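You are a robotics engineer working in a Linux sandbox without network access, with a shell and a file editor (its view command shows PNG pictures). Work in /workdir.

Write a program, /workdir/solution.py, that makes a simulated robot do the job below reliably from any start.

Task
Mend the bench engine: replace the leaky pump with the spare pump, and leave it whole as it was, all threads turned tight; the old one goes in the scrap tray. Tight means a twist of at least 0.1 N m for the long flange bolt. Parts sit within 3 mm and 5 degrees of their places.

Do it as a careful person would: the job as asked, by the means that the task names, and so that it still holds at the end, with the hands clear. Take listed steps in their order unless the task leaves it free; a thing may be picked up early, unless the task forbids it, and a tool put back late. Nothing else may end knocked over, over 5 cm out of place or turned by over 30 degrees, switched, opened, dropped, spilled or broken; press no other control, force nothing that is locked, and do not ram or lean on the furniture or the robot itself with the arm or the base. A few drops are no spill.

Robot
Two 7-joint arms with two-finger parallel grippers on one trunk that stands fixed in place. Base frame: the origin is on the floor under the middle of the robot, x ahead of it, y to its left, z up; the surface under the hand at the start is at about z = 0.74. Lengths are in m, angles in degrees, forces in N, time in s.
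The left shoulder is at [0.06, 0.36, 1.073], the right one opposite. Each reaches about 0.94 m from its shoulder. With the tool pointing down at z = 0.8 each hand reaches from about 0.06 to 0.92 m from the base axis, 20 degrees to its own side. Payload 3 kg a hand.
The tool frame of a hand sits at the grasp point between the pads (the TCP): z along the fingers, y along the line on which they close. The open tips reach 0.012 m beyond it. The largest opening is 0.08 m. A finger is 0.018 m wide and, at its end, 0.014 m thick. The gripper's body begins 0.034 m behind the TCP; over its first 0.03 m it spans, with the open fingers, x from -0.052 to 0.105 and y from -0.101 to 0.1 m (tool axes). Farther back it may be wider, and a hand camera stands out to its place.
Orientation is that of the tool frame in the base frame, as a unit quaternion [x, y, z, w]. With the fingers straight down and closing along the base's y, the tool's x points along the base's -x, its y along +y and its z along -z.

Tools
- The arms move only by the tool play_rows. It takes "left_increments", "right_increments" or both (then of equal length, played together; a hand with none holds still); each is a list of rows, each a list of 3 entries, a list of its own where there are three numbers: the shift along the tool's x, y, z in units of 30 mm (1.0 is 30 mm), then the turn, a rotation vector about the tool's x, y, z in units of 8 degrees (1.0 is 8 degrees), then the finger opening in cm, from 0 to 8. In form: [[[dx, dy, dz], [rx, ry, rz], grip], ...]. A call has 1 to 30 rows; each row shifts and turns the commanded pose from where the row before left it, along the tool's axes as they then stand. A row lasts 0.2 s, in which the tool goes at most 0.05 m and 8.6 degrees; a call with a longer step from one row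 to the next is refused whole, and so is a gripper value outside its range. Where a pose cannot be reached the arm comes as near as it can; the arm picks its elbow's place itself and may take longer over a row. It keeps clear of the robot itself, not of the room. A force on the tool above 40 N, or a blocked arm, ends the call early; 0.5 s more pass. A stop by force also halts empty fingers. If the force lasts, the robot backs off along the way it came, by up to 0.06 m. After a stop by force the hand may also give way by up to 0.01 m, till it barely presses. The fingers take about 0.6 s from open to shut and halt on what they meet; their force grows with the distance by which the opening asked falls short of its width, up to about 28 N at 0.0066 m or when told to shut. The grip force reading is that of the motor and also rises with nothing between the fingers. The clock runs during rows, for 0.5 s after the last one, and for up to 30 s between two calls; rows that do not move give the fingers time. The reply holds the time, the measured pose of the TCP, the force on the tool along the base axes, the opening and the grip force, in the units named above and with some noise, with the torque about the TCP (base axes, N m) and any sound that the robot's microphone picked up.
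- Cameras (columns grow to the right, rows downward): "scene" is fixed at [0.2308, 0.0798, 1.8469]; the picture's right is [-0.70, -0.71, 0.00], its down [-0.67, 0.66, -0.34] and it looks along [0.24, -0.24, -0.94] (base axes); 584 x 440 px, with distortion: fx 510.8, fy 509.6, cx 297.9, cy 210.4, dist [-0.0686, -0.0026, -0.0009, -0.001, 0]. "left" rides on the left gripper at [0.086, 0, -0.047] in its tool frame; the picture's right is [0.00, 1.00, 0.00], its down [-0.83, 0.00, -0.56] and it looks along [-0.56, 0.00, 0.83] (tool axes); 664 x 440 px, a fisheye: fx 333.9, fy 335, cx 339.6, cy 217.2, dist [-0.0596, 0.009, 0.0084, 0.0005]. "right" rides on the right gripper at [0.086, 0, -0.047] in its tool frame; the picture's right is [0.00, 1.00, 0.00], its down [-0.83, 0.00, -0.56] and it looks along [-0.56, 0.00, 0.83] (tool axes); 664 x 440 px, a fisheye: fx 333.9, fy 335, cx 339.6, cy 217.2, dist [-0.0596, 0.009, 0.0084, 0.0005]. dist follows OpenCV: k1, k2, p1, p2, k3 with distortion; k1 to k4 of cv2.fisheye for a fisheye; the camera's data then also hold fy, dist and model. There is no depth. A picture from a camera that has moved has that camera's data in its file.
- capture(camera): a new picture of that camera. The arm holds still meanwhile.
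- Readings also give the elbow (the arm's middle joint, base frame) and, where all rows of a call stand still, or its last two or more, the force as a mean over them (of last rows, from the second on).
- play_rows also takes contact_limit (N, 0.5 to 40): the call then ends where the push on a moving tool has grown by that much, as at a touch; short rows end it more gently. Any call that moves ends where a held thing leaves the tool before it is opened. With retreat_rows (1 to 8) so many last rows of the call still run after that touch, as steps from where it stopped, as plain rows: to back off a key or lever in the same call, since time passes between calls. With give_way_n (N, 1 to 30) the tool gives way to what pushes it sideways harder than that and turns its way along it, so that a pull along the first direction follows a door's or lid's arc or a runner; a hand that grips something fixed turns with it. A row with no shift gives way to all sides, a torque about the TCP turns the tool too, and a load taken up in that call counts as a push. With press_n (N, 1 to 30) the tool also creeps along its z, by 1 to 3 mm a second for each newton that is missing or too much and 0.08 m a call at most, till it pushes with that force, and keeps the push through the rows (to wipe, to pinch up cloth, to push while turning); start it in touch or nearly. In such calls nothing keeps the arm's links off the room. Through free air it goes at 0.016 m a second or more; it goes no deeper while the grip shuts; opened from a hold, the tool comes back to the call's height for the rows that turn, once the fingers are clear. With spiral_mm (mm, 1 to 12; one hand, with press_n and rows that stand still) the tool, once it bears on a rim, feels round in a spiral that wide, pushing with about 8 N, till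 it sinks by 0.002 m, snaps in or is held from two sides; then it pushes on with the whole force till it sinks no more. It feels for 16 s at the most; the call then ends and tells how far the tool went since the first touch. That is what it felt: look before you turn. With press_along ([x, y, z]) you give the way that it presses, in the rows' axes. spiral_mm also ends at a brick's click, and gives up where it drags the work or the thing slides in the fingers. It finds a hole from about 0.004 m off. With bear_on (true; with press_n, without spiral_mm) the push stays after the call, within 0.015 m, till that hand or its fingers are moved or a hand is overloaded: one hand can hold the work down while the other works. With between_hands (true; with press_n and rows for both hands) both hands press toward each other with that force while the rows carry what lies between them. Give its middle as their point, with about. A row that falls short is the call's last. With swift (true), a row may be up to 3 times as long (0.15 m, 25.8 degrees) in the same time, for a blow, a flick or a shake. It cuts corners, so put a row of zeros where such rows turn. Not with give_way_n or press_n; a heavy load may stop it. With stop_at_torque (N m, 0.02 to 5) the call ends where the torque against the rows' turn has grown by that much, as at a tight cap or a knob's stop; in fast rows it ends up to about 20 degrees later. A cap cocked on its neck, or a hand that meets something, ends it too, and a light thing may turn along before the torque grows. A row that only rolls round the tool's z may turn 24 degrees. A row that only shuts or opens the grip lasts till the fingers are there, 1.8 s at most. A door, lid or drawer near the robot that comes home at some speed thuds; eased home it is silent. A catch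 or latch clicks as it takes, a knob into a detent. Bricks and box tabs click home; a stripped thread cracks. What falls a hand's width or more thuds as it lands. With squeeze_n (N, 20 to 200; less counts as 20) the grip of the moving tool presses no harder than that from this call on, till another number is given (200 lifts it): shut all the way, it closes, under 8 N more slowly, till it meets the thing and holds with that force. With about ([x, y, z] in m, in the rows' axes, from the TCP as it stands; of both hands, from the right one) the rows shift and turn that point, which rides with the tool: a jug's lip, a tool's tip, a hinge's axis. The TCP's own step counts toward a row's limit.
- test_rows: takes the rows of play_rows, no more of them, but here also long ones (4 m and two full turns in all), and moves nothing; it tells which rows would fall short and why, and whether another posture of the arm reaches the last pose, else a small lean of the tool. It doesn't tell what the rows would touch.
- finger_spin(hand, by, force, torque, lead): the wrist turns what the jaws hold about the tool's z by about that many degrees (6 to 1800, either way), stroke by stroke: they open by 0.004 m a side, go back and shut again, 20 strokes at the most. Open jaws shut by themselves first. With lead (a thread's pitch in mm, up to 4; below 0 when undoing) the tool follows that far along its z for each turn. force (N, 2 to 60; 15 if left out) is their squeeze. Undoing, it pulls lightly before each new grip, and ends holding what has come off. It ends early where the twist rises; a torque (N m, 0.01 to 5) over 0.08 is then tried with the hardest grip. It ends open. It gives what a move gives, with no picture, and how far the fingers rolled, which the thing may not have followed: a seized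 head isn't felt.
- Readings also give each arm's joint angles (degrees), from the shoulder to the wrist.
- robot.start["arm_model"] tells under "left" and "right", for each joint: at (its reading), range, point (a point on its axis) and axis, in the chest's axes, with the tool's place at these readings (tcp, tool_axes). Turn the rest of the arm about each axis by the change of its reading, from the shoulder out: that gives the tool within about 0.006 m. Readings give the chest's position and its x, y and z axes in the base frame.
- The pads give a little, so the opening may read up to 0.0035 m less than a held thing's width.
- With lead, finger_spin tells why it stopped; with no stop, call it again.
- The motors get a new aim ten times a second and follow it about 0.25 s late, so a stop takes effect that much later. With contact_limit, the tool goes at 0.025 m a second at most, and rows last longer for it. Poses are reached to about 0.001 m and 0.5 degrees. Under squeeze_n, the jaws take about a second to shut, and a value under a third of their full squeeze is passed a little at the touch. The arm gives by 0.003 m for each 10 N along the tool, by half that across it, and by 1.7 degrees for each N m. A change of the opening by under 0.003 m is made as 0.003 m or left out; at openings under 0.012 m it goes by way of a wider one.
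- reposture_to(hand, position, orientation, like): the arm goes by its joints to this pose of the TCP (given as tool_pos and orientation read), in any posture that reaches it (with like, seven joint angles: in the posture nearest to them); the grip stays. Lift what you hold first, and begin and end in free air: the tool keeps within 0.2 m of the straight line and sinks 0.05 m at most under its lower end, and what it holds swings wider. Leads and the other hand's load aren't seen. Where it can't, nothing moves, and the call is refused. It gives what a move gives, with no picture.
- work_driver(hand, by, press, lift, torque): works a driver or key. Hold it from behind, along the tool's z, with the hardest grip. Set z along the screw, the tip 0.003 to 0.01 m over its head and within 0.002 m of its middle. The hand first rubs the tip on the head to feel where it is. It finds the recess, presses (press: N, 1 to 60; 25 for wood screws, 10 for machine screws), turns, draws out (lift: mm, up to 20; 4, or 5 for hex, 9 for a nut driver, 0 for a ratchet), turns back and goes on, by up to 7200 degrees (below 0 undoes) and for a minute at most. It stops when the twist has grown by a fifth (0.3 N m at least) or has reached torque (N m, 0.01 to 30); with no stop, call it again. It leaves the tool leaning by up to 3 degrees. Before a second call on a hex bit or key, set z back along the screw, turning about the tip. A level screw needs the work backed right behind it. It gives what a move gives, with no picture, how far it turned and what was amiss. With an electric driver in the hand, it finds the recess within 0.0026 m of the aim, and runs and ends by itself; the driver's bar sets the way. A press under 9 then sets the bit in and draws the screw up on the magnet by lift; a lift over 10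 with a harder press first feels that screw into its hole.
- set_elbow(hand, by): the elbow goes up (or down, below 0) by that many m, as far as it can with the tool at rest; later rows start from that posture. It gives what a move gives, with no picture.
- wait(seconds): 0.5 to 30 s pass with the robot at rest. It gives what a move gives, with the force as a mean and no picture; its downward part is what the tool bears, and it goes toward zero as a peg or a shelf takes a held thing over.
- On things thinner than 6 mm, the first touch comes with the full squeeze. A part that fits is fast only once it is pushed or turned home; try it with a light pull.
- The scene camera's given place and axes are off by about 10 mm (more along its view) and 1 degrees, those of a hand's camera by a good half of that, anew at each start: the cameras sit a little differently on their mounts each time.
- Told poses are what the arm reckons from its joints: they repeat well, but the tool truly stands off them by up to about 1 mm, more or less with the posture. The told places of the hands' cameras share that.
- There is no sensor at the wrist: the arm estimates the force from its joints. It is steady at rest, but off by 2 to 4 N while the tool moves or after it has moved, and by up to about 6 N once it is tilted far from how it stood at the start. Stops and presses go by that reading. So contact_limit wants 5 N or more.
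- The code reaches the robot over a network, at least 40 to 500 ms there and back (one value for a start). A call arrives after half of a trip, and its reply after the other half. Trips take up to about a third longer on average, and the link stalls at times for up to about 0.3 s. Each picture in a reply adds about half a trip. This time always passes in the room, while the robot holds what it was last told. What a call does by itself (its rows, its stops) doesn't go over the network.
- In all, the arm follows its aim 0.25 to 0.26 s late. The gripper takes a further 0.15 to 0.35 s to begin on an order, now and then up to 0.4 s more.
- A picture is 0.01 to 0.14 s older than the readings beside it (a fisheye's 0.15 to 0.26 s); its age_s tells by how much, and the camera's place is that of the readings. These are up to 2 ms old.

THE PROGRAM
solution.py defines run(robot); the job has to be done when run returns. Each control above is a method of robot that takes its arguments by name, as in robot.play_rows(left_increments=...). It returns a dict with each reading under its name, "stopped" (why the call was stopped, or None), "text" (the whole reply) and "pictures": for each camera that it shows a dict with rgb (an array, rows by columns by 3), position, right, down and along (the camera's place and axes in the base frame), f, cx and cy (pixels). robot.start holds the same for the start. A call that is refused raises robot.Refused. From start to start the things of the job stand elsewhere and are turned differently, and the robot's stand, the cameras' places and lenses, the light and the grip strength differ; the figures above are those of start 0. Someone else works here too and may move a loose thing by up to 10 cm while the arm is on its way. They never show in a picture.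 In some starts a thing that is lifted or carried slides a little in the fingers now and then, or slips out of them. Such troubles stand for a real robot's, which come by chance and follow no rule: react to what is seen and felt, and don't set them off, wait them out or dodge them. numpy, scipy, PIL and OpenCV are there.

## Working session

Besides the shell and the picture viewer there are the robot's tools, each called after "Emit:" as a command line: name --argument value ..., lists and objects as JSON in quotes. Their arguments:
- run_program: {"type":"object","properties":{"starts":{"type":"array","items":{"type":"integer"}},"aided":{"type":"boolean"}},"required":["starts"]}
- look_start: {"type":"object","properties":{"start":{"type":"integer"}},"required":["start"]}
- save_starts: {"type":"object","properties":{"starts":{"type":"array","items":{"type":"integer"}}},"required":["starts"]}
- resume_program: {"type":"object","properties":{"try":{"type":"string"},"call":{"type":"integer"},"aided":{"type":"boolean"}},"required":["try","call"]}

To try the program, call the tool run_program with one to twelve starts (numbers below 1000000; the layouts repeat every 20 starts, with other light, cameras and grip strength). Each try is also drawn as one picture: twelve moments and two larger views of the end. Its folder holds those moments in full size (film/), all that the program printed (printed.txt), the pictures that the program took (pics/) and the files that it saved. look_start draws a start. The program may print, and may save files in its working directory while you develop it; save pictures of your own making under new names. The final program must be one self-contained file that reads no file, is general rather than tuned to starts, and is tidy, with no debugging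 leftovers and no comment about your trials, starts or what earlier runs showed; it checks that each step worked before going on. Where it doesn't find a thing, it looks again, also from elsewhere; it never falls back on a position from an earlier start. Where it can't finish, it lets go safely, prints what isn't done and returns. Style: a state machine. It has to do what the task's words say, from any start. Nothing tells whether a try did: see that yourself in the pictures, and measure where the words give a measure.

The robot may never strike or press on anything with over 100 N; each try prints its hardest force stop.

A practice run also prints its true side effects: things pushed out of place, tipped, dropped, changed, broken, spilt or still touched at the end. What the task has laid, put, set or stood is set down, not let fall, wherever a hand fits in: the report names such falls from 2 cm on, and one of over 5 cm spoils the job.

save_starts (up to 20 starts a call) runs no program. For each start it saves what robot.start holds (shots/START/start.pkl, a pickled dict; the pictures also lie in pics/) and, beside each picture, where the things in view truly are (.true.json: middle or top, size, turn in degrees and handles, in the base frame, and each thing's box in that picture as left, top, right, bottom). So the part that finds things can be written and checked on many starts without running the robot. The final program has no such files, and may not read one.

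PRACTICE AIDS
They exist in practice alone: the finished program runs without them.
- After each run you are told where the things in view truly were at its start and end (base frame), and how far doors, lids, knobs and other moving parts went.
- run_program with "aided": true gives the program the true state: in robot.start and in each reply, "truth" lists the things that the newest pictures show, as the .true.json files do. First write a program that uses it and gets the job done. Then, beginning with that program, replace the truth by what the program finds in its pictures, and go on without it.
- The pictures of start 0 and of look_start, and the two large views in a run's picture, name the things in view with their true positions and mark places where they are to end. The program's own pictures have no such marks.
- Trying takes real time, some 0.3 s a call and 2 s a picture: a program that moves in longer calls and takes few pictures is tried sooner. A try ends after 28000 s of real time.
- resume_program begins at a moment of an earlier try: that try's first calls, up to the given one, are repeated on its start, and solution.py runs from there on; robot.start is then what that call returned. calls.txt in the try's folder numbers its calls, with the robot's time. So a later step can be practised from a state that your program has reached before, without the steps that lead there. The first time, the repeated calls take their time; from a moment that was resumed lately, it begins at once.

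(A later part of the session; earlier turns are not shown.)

View /tmp/m1.png

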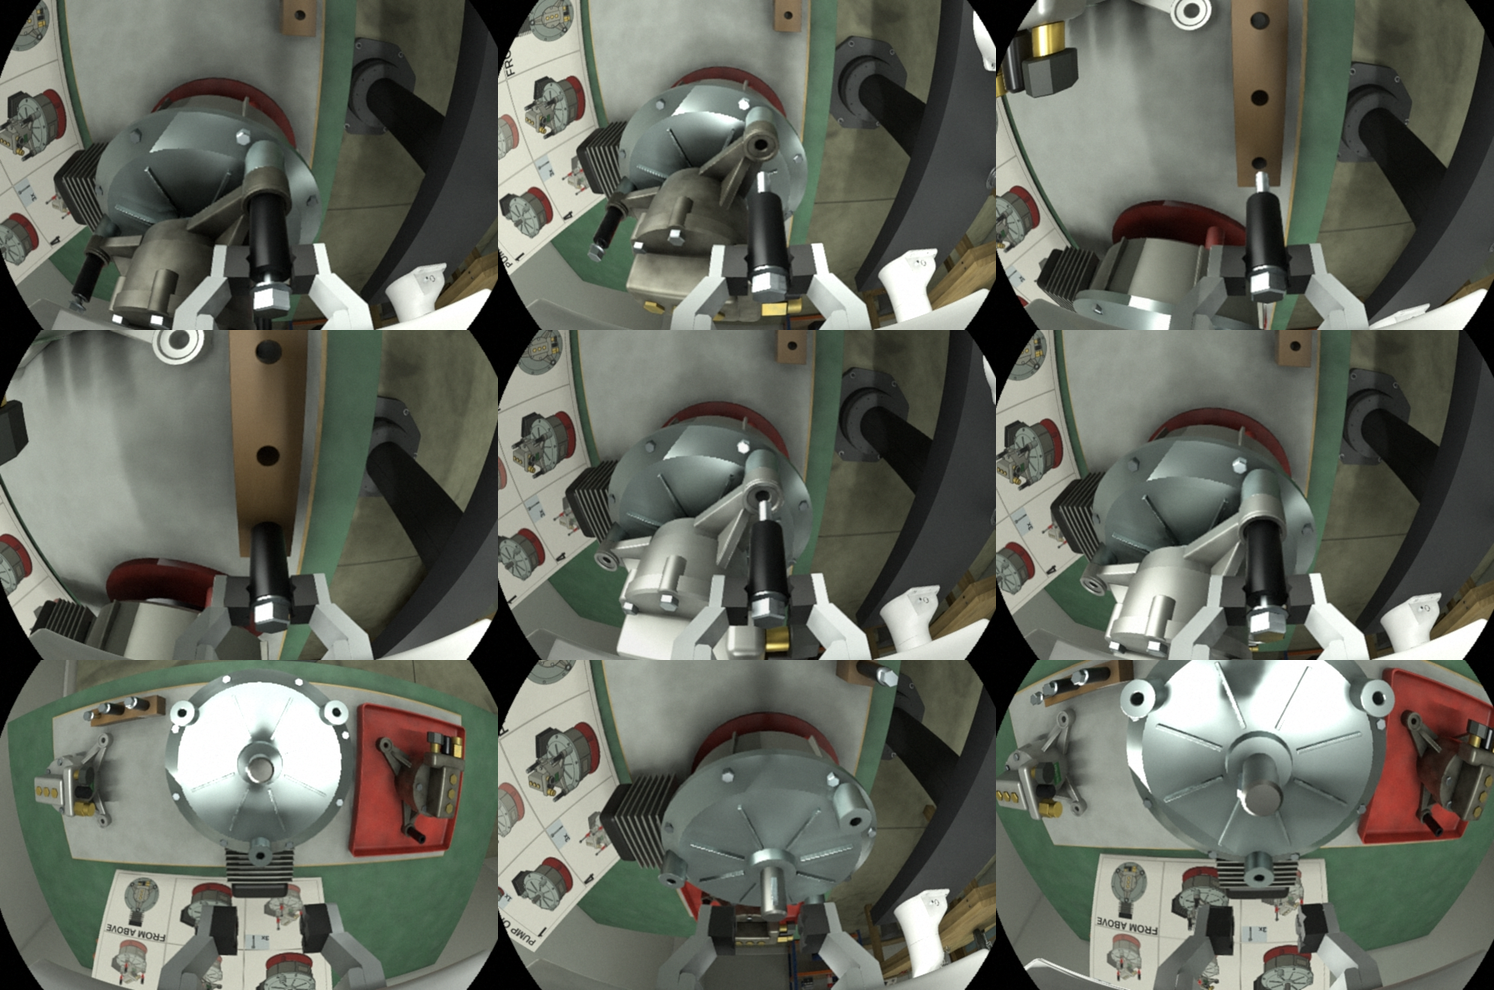

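```bash
cd /workdir/src; cat > p0_head.py <<'EOF'
"""Replace the bench engine's leaky pump by the spare one.

The right hand undoes the three flange bolts with its fingers and stands each, with its spacer, in
the rack. The left hand takes the leaky pump to the scrap tray. The right hand sets the spare pump
on the shaft, puts spacers and bolts back and turns the bolts tight. Lengths are in m, angles in
degrees, forces in N.
"""
from dataclasses import dataclass

import cv2
import numpy as np
from scipy.optimize import least_squares
from scipy.spatial.transform import Rotation

# Heights in the base frame.
BOARD, TRAY_FLOOR, TRAY_RIM, RACK_TOP, POST_TOP = 0.752, 0.756, 0.782, 0.791, 0.907
CLEAR = 1.11                # from here up the tool, with a bolt hanging from it, passes over all
PUMP_CLEAR = 1.065          # the same with a pump in the hand, over the bare engine

# A pump: x runs from its shaft to its long ear, z up from its foot.
PLUG_HEIGHT, FITTING_HEIGHT, PUMP_GRIP_HEIGHT = 0.1133, 0.098, 0.0955
PUMP_WIDTH, PUMP_REACH = 0.044, 0.115
BRASS_FITTING, BLACK_FITTINGS = (-0.066, 0.026), ((-0.064, 0.0), (-0.073, -0.025))

# A bolt and its spacer; drops are of the tool, from where shut fingers touch the tight bolt's head.
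HEAD_TOUCH, HEAD_DROP, SPACER_DROP = 0.991, 0.004, 0.0205
THREAD_PITCH, THREAD_LENGTH = 0.00125, 0.0075
SPACER_WIDTH, SPACER_GRIP_HEIGHT, BOLT_OVERHANG = 0.0175, 0.048, 0.0245

TRAY_SIZE = np.array([0.25, 0.26])

# Finger openings in cm.
ROUND_HEAD, ROUND_SPACER, ROUND_PUMP = 2.15, 2.8, 6.6


@dataclass
class Pattern:
    """Three like spots, in the axes of the thing that bears them."""
    spots: tuple
    radius: float
    shade: str
    least: float            # the contrast that each spot has at the least


PLUGS = Pattern(((-0.016, 0), (0.006, 0), (0.028, 0)), 0.0077, 'brass', 0.1)
RACK_HOLES = Pattern(((-0.045, 0), (0, 0), (0.045, 0)), 0.005, 'dark', 0.25)
POST_HOLES = Pattern(((-0.05, -0.075), (-0.05, 0.075), (0.1, 0)), 0.004, 'dark', 0.25)


class Trouble(Exception):
    """The job can't go on."""


EOF
cat > p1_vision.py <<'EOF'
# ---------------------------------------------------------------- geometry

def heading(deg):
    return np.array([np.cos(np.radians(deg)), np.sin(np.radians(deg))])


def at(xy, z):
    return np.array([xy[0], xy[1], z], float)


def wrap(deg, period=360.0):
    return (deg + period / 2) % period - period / 2


def gap(a, b):
    """Level distance."""
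    return float(np.hypot(a[0] - b[0], a[1] - b[1]))


@dataclass
class Place:
    """Where a thing stands and how it is turned."""
    xy: np.ndarray
    yaw: float

    def axes(self):
        return np.array([heading(self.yaw), heading(self.yaw + 90)])

    def world(self, local):
        return self.xy + np.asarray(local) @ self.axes()

    def local(self, world):
        return (np.asarray(world)[..., :2] - self.xy) @ self.axes().T

    def points(self, local, z):
        return np.array([at(p, z) for p in self.world(local)])


def fit_place(local, seen):
    """The place that carries the local points nearest to the seen ones."""
    local, seen = np.asarray(local), np.asarray(seen)[:, :2]
    cross = (local - local.mean(0)).T @ (seen - seen.mean(0))
    yaw = np.degrees(np.arctan2(cross[0, 1] - cross[1, 0], np.trace(cross)))
    return Place(seen.mean(0) - Place(np.zeros(2), yaw).world(local.mean(0)), yaw)


# ---------------------------------------------------------------- seeing

class Picture:
    """A picture of a hand camera; mount is the camera's shift and turn off its told place."""

    def __init__(self, data, mount):
        self.data, self.mount = data, mount
        u, _, vt = np.linalg.svd(np.column_stack([data['right'], data['down'], data['along']]))
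        self.told_axes = u @ vt
        logs = np.log(cv2.GaussianBlur(data['rgb'].astype(np.float32), (0, 0), 0.7) + 8)
        red, green, blue = np.moveaxis(logs, -1, 0)
        self.shades = {'brass': np.minimum(red, green) - blue, 'red': red - np.maximum(green, blue), 'dark': -red}

    def project(self, points):
        data = self.data
        eye = np.array(data['position']) + self.told_axes @ self.mount[:3]
        rays = (np.asarray(points) - eye) @ self.told_axes @ Rotation.from_rotvec(self.mount[3:]).as_matrix()
        radial = np.hypot(rays[..., 0], rays[..., 1]) + 1e-12
        angle = np.minimum(np.arctan2(radial, rays[..., 2]), 1.5)
        scale = angle * np.polyval([*data['dist'][::-1], 1.0], angle ** 2) / radial
        return rays[..., :2] * scale[..., None] * [data['f'], data['fy']] + [data['cx'], data['cy']]

    def plan(self, shade, centre, half, step):
        """A shade of the picture laid onto the level plane through centre, and each cell's place."""
        ticks = np.arange(-round(half / step), round(half / step) + 1) * step
        cells = centre + np.stack(np.meshgrid(ticks, ticks, [0.0], indexing='ij'), -1)[:, :, 0]
        pixels = self.project(cells).astype(np.float32)
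        return cv2.remap(self.shades[shade], pixels, None, cv2.INTER_LINEAR, borderMode=cv2.BORDER_REPLICATE), cells

    def mean(self, shade, point, half=0.005):
        return float(self.plan(shade, point, half, half / 5)[0].mean())


def spot_contrast(plan, radius):
    """By how much a disc of that radius, in cells, outdoes the highest quarter of its rim."""
    reach = int(np.ceil(1.75 * radius))
    a, b = np.mgrid[-reach:reach + 1, -reach:reach + 1]
    off = np.hypot(a, b) / radius

    def mean(mask):
        return cv2.filter2D(plan, -1, (mask / mask.sum()).astype(np.float32))

    quarters = (a >= abs(b), -a >= abs(b), b >= abs(a), -b >= abs(a))
    return mean(off <= 0.75) - np.max([mean(q & (abs(off - 1.5) <= 0.25)) for q in quarters], 0)


def spot_middle(picture, pattern, guess):
    """The middle of the round spot near guess, or None if there is no clean one."""
    step = pattern.radius / 20
    plan, cells = picture.plan(pattern.shade, guess, 2.2 * pattern.radius, step)
    off = np.linalg.norm(cells - guess, axis=-1) / pattern.radius
    level = (np.median(plan[off < 0.6]) + np.median(plan[abs(off - 1.6) < 0.2])) / 2
    mask = cv2.morphologyEx((plan > level).astype(np.uint8), cv2.MORPH_OPEN, np.ones((5, 5)))
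    labels = cv2.connectedComponents(mask)[1]
    core = labels[(off < 0.6) & (labels > 0)]
    if not len(core):
        return None
    spot = cells[labels == np.bincount(core).argmax()]
    area = len(spot) * step ** 2 / (np.pi * pattern.radius ** 2)
    narrow, wide = np.sqrt(np.linalg.eigvalsh(np.cov(spot[:, :2].T)))
    return spot.mean(0) if 0.45 < area < 1.9 and wide < 1.6 * narrow else None


def find_spots(picture, pattern, centre, half, yaws):
    """The pattern's spots on the level of centre, within half of it and at one of the yaws, or None."""
    step = pattern.radius / 4
    reach = np.linalg.norm(pattern.spots, axis=1).max()
    plan, cells = picture.plan(pattern.shade, centre, half + reach + 2 * pattern.radius, step)
    contrast = spot_contrast(plan, 4)
    margin = int(np.ceil(reach / step))
    size = len(plan) - 2 * margin
    best, guesses = pattern.least, None
    for yaw in np.arange(*yaws, np.degrees(step / reach)):
        shifts = margin + np.round(Place(np.zeros(2), yaw).world(pattern.spots) / step).astype(int)
        score = np.min([contrast[i:i + size, j:j + size] for i, j in shifts], 0)
        cell = np.unravel_index(score.argmax(), score.shape)
        if score[cell] > best:
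            best, guesses = score[cell], [cells[tuple(cell + shift)] for shift in shifts]
    if guesses is None:
        return None
    spots = [spot_middle(picture, pattern, guess) for guess in guesses]
    if any(spot is None for spot in spots):
        return None
    misfit = fit_place(pattern.spots, spots).local(spots) - pattern.spots
    return np.array(spots) if abs(misfit).max() < 0.003 else None


def find_pump(picture, near, half, foot):
    """The place of a pump that stands at that height, or None. Its fittings tell its back."""
    plugs = find_spots(picture, PLUGS, at(near, foot + PLUG_HEIGHT), half, (0, 180))
    if plugs is None:
        return None

    def likeness(place):
        brass, *black = place.points([BRASS_FITTING, *BLACK_FITTINGS], foot + FITTING_HEIGHT)
        return 2 * picture.mean('brass', brass) + np.mean([picture.mean('dark', p) for p in black])

    return max((fit_place(PLUGS.spots, row) for row in (plugs, plugs[::-1])), key=likeness)


def find_tray(picture, near, half):
    """The place of the red tray, or None."""
    step = 0.003
    plan, cells = picture.plan('red', at(near, TRAY_RIM), half + 0.2, step)
    red = (plan > 0.5).astype(np.float32)
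    offsets = np.stack(np.mgrid[-60:61, -60:61], -1) * step
    best, place = 0.45, None
    for yaw in np.arange(-90, 90, 3.0):
        out = (abs(Place(np.zeros(2), yaw).local(offsets)) - TRAY_SIZE / 2).max(-1)
        inside, outside = (out <= 0) & (out > -0.02), (out > 0) & (out < 0.02)
        score = cv2.filter2D(red, -1, (inside / inside.sum() - outside / outside.sum()).astype(np.float32))
        cell = np.unravel_index(score.argmax(), score.shape)
        if score[cell] > best:
            best, place = score[cell], Place(cells[cell][:2], yaw)
    find_tray.best = best
    return place


def calibrate(sightings, things):
    """Fits the camera's mount and the things' places to the spots seen from many sides.

    things: (pattern, rough place, height); sightings: (picture, number of the thing, pixels).
    Gives the mount, the places and the typical misfit in pixels.
    """
    def places(x):
        return [Place(p[:2], np.degrees(p[3])) for p in x[6:].reshape(-1, 4)]

    def misfit(x):
        heights = x[8::4]
        errors = [x[:6] * 40, (heights - [z for _, _, z in things]) * 300]
        for picture, k, pixels in sightings:
            picture.mount = x[:6]
            errors.append(picture.project(places(x)[k].points(things[k][0].spots, heights[k])) - pixels)
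        return np.concatenate([np.ravel(e) for e in errors])

    rough = [[*place.xy, z, np.radians(place.yaw)] for _, place, z in things]
    fit = least_squares(misfit, np.r_[np.zeros(6), np.ravel(rough)], x_scale=0.01, loss='soft_l1', f_scale=0.5)
    return fit.x[:6], places(fit.x), float(np.percentile(abs(fit.fun), 80))


EOF
cd ../dev; cat > vis.py <<'EOF'
import pickle, time, json, glob
exec(open('/workdir/src/p0_head.py').read()+open('/workdir/src/p1_vision.py').read())
np.set_printoptions(suppress=True,precision=4,linewidth=170)
def load(f): return pickle.load(open(f,'rb'))
def get(tr, name):
    for o in tr or []:
        if o['name'] == name: return o
def tplace(o):
    a = o['yaw'] + 90; return Place(np.array(o['centre'][:2]) - 0.016 * heading(a), a)
def err(p,t): return None if p is None else (*(t.local(p.xy)*1000).round(1).tolist(), round(float(wrap(p.yaw-t.yaw)),1))
EOF
cat > t10.py <<'EOF'
from vis import *
M=load('mounts014.pkl')
for k in M:
    D=f'../runs/014_start{k}/'; V={v:load(D+v+'.pkl') for v in ['v0','v1','v2','v3','v4','v5','v6']}
    S=tplace(get(V['v0']['truth'],'leaky pump')); sp=tplace(get(V['v5']['truth'],'spare pump'))
    P={v:Picture(V[v]['pic'],M[k]) for v in V}
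    t=time.time()
    print(k,'eng',[err(find_pump(P[v],S.xy,0.05,POST_TOP),S) for v in ['v0','v1','v2','v3']])
    print('   sp',[err(find_pump(P[v],S.world([0.05,-0.33]),0.2,BOARD),sp) for v in ['v0','v4','v5','v6']])
    T=Place(S.world([0.041,0.285]),0)
    print('   tray',[(err(find_tray(P[v],S.world([0,0.3]),0.15),T),round(float(find_tray.best),2)) for v in ['v0','v1','v2']],round(time.time()-t,1))
m=np.array([-0.0051,-0.0019,-0.0086,0.0013,-0.0063,0.0079]); S=Place(np.array([0.564,-0.11]),0)
for f in ['f4','f5','f6']:
    p=Picture(load(f'../runs/009_start0/{f}.pkl')['pic'],m); t=time.time(); s=find_spots(p,POST_HOLES,at(S.xy,POST_TOP),0.12,(-45,45)); print(f,None if s is None else (S.local(s),err(fit_place(POST_HOLES.spots,s),S)),time.time()-t)
    print(err(find_tray(p,S.world([0,0.3]),0.15),Place(S.world([0.041,0.285]),0)),find_tray.best, find_pump(p,S.world([0.041,0.285]),0.15,TRAY_FLOOR))
for k in range(20):
    st=load(f'../shots/{k}/start.pkl'); print(st['left_tool_pos'],st['right_tool_pos'],st['left_orientation'][:2],st['right_orientation'][:2],end=' | ' if k%2==0 else '\n')
EOF
python3 t10.py
```

```text
1 eng [(-0.1, 0.1, -0.1), (0.1, 0.0, 0.2), (-0.1, -0.1, 0.0), (0.1, 0.1, 0.2)]
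   sp [(0.7, 0.4, -0.6), (0.1, -0.6, -0.6), (0.2, -0.3, -0.4), None]
   tray [((-2.0, -3.0, -90.0), 0.9), ((-2.0, -3.0, -90.0), 0.73), ((4.0, -6.0, -90.0), 0.72)] 0.9
2 eng [(0.5, -0.2, -0.2), (1.1, -0.5, 0.3), (1.0, -0.3, -0.1), (0.8, -0.6, 0.1)]
   sp [(0.6, 0.9, -0.0), (0.8, 1.2, -0.1), (0.5, 1.7, 0.3), (0.8, 0.9, -0.2)]
   tray [((-2.0, -3.0, -90.0), 0.86), ((1.0, -3.0, -90.0), 0.84), ((4.0, -6.0, -90.0), 0.71)] 0.8
3 eng [(-0.0, -0.5, -0.3), (0.0, -0.7, 0.0), (-0.2, -0.8, -0.1), (0.2, -0.5, -0.1)]
   sp [(1.6, -1.3, -0.6), (0.8, -1.4, -0.6), (0.7, -1.5, -1.9), (0.7, -0.8, -0.6)]
   tray [((-5.0, -6.0, -90.0), 0.89), ((-2.0, -6.0, 87.0), 0.79), ((1.0, -6.0, -90.0), 0.74)] 0.8
4 eng [(0.9, -0.6, -0.2), (1.2, -0.7, 0.0), (0.8, -0.8, -0.4), (0.9, -0.7, -0.1)]
   sp [(-0.5, 0.2, -0.1), (0.6, 0.9, -0.0), (0.2, 0.8, 0.0), (1.0, 0.7, -0.1)]
   tray [((1.0, -6.0, -90.0), 0.9), ((4.0, -6.0, -90.0), 0.81), ((4.0, -6.0, -90.0), 0.74)] 0.9
5 eng [(-0.4, 0.4, -0.2), (-0.2, -0.1, 0.3), (0.3, 0.3, -0.0), (0.1, -0.2, -0.0)]
   sp [(-0.4, -0.2, -0.5), (-0.8, -0.6, -0.4), None, (0.3, -0.4, -0.5)]
   tray [((-2.0, -3.0, -90.0), 0.89), ((-2.0, 0.0, -90.0), 0.79), ((1.0, -6.0, -90.0), 0.71)] 0.9
7 eng [(0.5, 0.3, -0.1), (0.3, 0.9, 0.3), (-0.6, 0.3, 0.1), (-0.1, 1.3, 0.2)]
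   sp [(0.3, -0.7, 0.1), (-0.4, -0.5, 0.1), (0.5, 0.1, 0.3), (0.8, 0.1, 0.2)]
   tray [((-2.0, -3.0, -90.0), 0.92), ((-2.0, -3.0, -90.0), 0.79), ((4.0, -6.0, -90.0), 0.72)] 0.8
9 eng [(0.3, -0.1, -0.2), (0.5, -0.1, 0.1), (0.4, -0.2, -0.1), (0.6, -0.2, 0.3)]
   sp [(1.1, 1.0, 0.1), (0.9, 2.0, -0.3), None, (0.4, 1.1, -0.1)]
   tray [((-2.0, -3.0, -90.0), 0.89), ((1.0, -3.0, -90.0), 0.79), ((4.0, -6.0, -90.0), 0.73)] 0.8
11 eng [(-0.5, 0.3, -0.1), (0.0, -0.0, 0.1), (0.1, 0.1, 0.0), (0.0, -0.2, 0.1)]
   sp [(-0.6, 0.4, -0.2), (-0.3, -0.3, -0.2), (-0.4, 0.4, -0.3), (-0.4, 0.6, -0.1)]
   tray [((-5.0, -3.0, -90.0), 0.88), ((-2.0, -3.0, -90.0), 0.82), ((1.0, -9.0, -90.0), 0.74)] 0.8
13 eng [(-0.1, -0.8, -0.2), (0.7, -1.4, 0.1), (1.0, -1.0, -0.1), (0.6, -1.7, -0.2)]
   sp [(-0.3, -1.5, -0.0), None, (-0.7, -1.9, -0.0), (-1.1, -2.0, -0.1)]
   tray [((-2.0, -6.0, -90.0), 0.9), ((1.0, -6.0, 87.0), 0.77), ((4.0, -9.0, -90.0), 0.73)] 0.9
14 eng [(0.4, -0.0, 0.1), (0.3, 0.1, 0.2), (-0.0, 0.1, -0.0), (0.1, 0.1, 0.2)]
   sp [(0.9, 0.3, -0.1), (0.7, -0.2, -0.2), (0.4, -0.5, -0.3), (0.5, -0.5, -0.4)]
   tray [((-2.0, -3.0, -90.0), 0.91), ((-2.0, -3.0, -90.0), 0.79), ((4.0, -6.0, -90.0), 0.72)] 0.9
15 eng [(-1.0, -0.4, 0.0), (-0.2, -0.9, 0.1), (0.0, -0.5, -0.0), (-0.4, -1.2, 0.1)]
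   sp [(-0.6, -1.3, -0.4), (-0.5, -0.7, -0.4), (-1.1, 0.0, -0.4), None]
   tray [((-2.0, -6.0, -90.0), 0.89), ((-2.0, -3.0, -90.0), 0.79), ((1.0, -9.0, -90.0), 0.73)] 0.8
17 eng [(0.1, 0.1, -0.0), (-0.2, 0.5, 0.2), (-0.6, -0.0, -0.1), (-0.2, 0.7, 0.2)]
   sp [(0.3, -0.2, 0.4), (0.6, -0.3, 0.2), None, None]
   tray [((-5.0, -3.0, -90.0), 0.88), ((-2.0, -3.0, -90.0), 0.79), ((1.0, -6.0, -90.0), 0.71)] 0.8
f4 (array([[-0.0495, -0.0746],
       [-0.0498,  0.075 ],
       [ 0.0998,  0.0004]]), (0.2, 0.3, 0.1)) 0.06766128540039062
(1.0, -3.0, -90.0) 0.7755053 Place(xy=array([0.5907, 0.177 ]), yaw=np.float64(0.2850437827122808))
f5 None 0.05949664115905762
None 0.45 None
f6 (array([[-0.0492, -0.0744],
       [-0.0497,  0.0748],
       [ 0.0998,  0.0007]]), (0.3, 0.4, 0.2)) 0.060765743255615234
(-2.0, -0.0, -90.0) 0.66135734 Place(xy=array([0.5908, 0.1776]), yaw=np.float64(0.8108838130505329))
[0.5005, 0.1439, 1.1484] [0.5095, -0.3579, 1.1881] [0.0, 1.0] [0.0, 1.0] | [0.4789, 0.332, 1.1533] [0.522, -0.0938, 1.1862] [0.0, 1.0] [0.0, 1.0]
[0.545, 0.231, 1.229] [0.4869, -0.1709, 1.1939] [-0.001, 1.0] [0.0, 1.0] | [0.5054, 0.1265, 1.1919] [0.4828, -0.287, 1.1572] [-0.001, 1.0] [0.001, 1.0]
[0.6062, 0.2703, 1.2172] [0.53, -0.2894, 1.2193] [0.0, 1.0] [0.001, 1.0] | [0.4781, 0.0819, 1.2051] [0.515, -0.4383, 1.2128] [0.0, 1.0] [0.0, 1.0]
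[0.5332, 0.0865, 1.1561] [0.5083, -0.3604, 1.1374] [0.0, 1.0] [0.0, 1.0] | [0.5461, 0.0301, 1.2293] [0.5254, -0.3555, 1.1799] [0.0, 1.0] [0.0, 1.0]
[0.5061, 0.1439, 1.1794] [0.5364, -0.3211, 1.2313] [0.0, 1.0] [0.0, 1.0] | [0.5388, 0.3322, 1.1601] [0.5363, -0.0771, 1.1942] [0.001, 1.0] [0.0, 1.0]
[0.6373, 0.1411, 1.1364] [0.4776, -0.3278, 1.2163] [-0.001, 1.0] [-0.001, 1.0] | [0.4947, 0.1979, 1.2152] [0.6243, -0.2077, 1.1783] [-0.001, 1.0] [0.0, 1.0]
[0.6311, 0.2433, 1.2232] [0.5869, -0.2337, 1.1354] [-0.001, 1.0] [-0.001, 1.0] | [0.4845, 0.0302, 1.1415] [0.3925, -0.4104, 1.198] [0.0, 1.0] [0.0, 1.0]
[0.4641, 0.2546, 1.1602] [0.6724, -0.1408, 1.174] [0.0, 1.0] [0.0, 1.0] | [0.5657, 0.1519, 1.1575] [0.5177, -0.2598, 1.229] [-0.001, 1.0] [0.001, 1.0]
[0.5022, 0.2311, 1.151] [0.6157, -0.2328, 1.1326] [-0.001, 1.0] [0.0, 1.0] | [0.6324, 0.1416, 1.1867] [0.5711, -0.3765, 1.1839] [0.001, 1.0] [0.0, 1.0]
[0.5266, 0.1407, 1.2311] [0.4864, -0.3406, 1.2094] [0.0, 1.0] [0.0, 1.0] | [0.6121, 0.1772, 1.1259] [0.5378, -0.2259, 1.1944] [-0.001, 1.0] [-0.003, 1.0]
```

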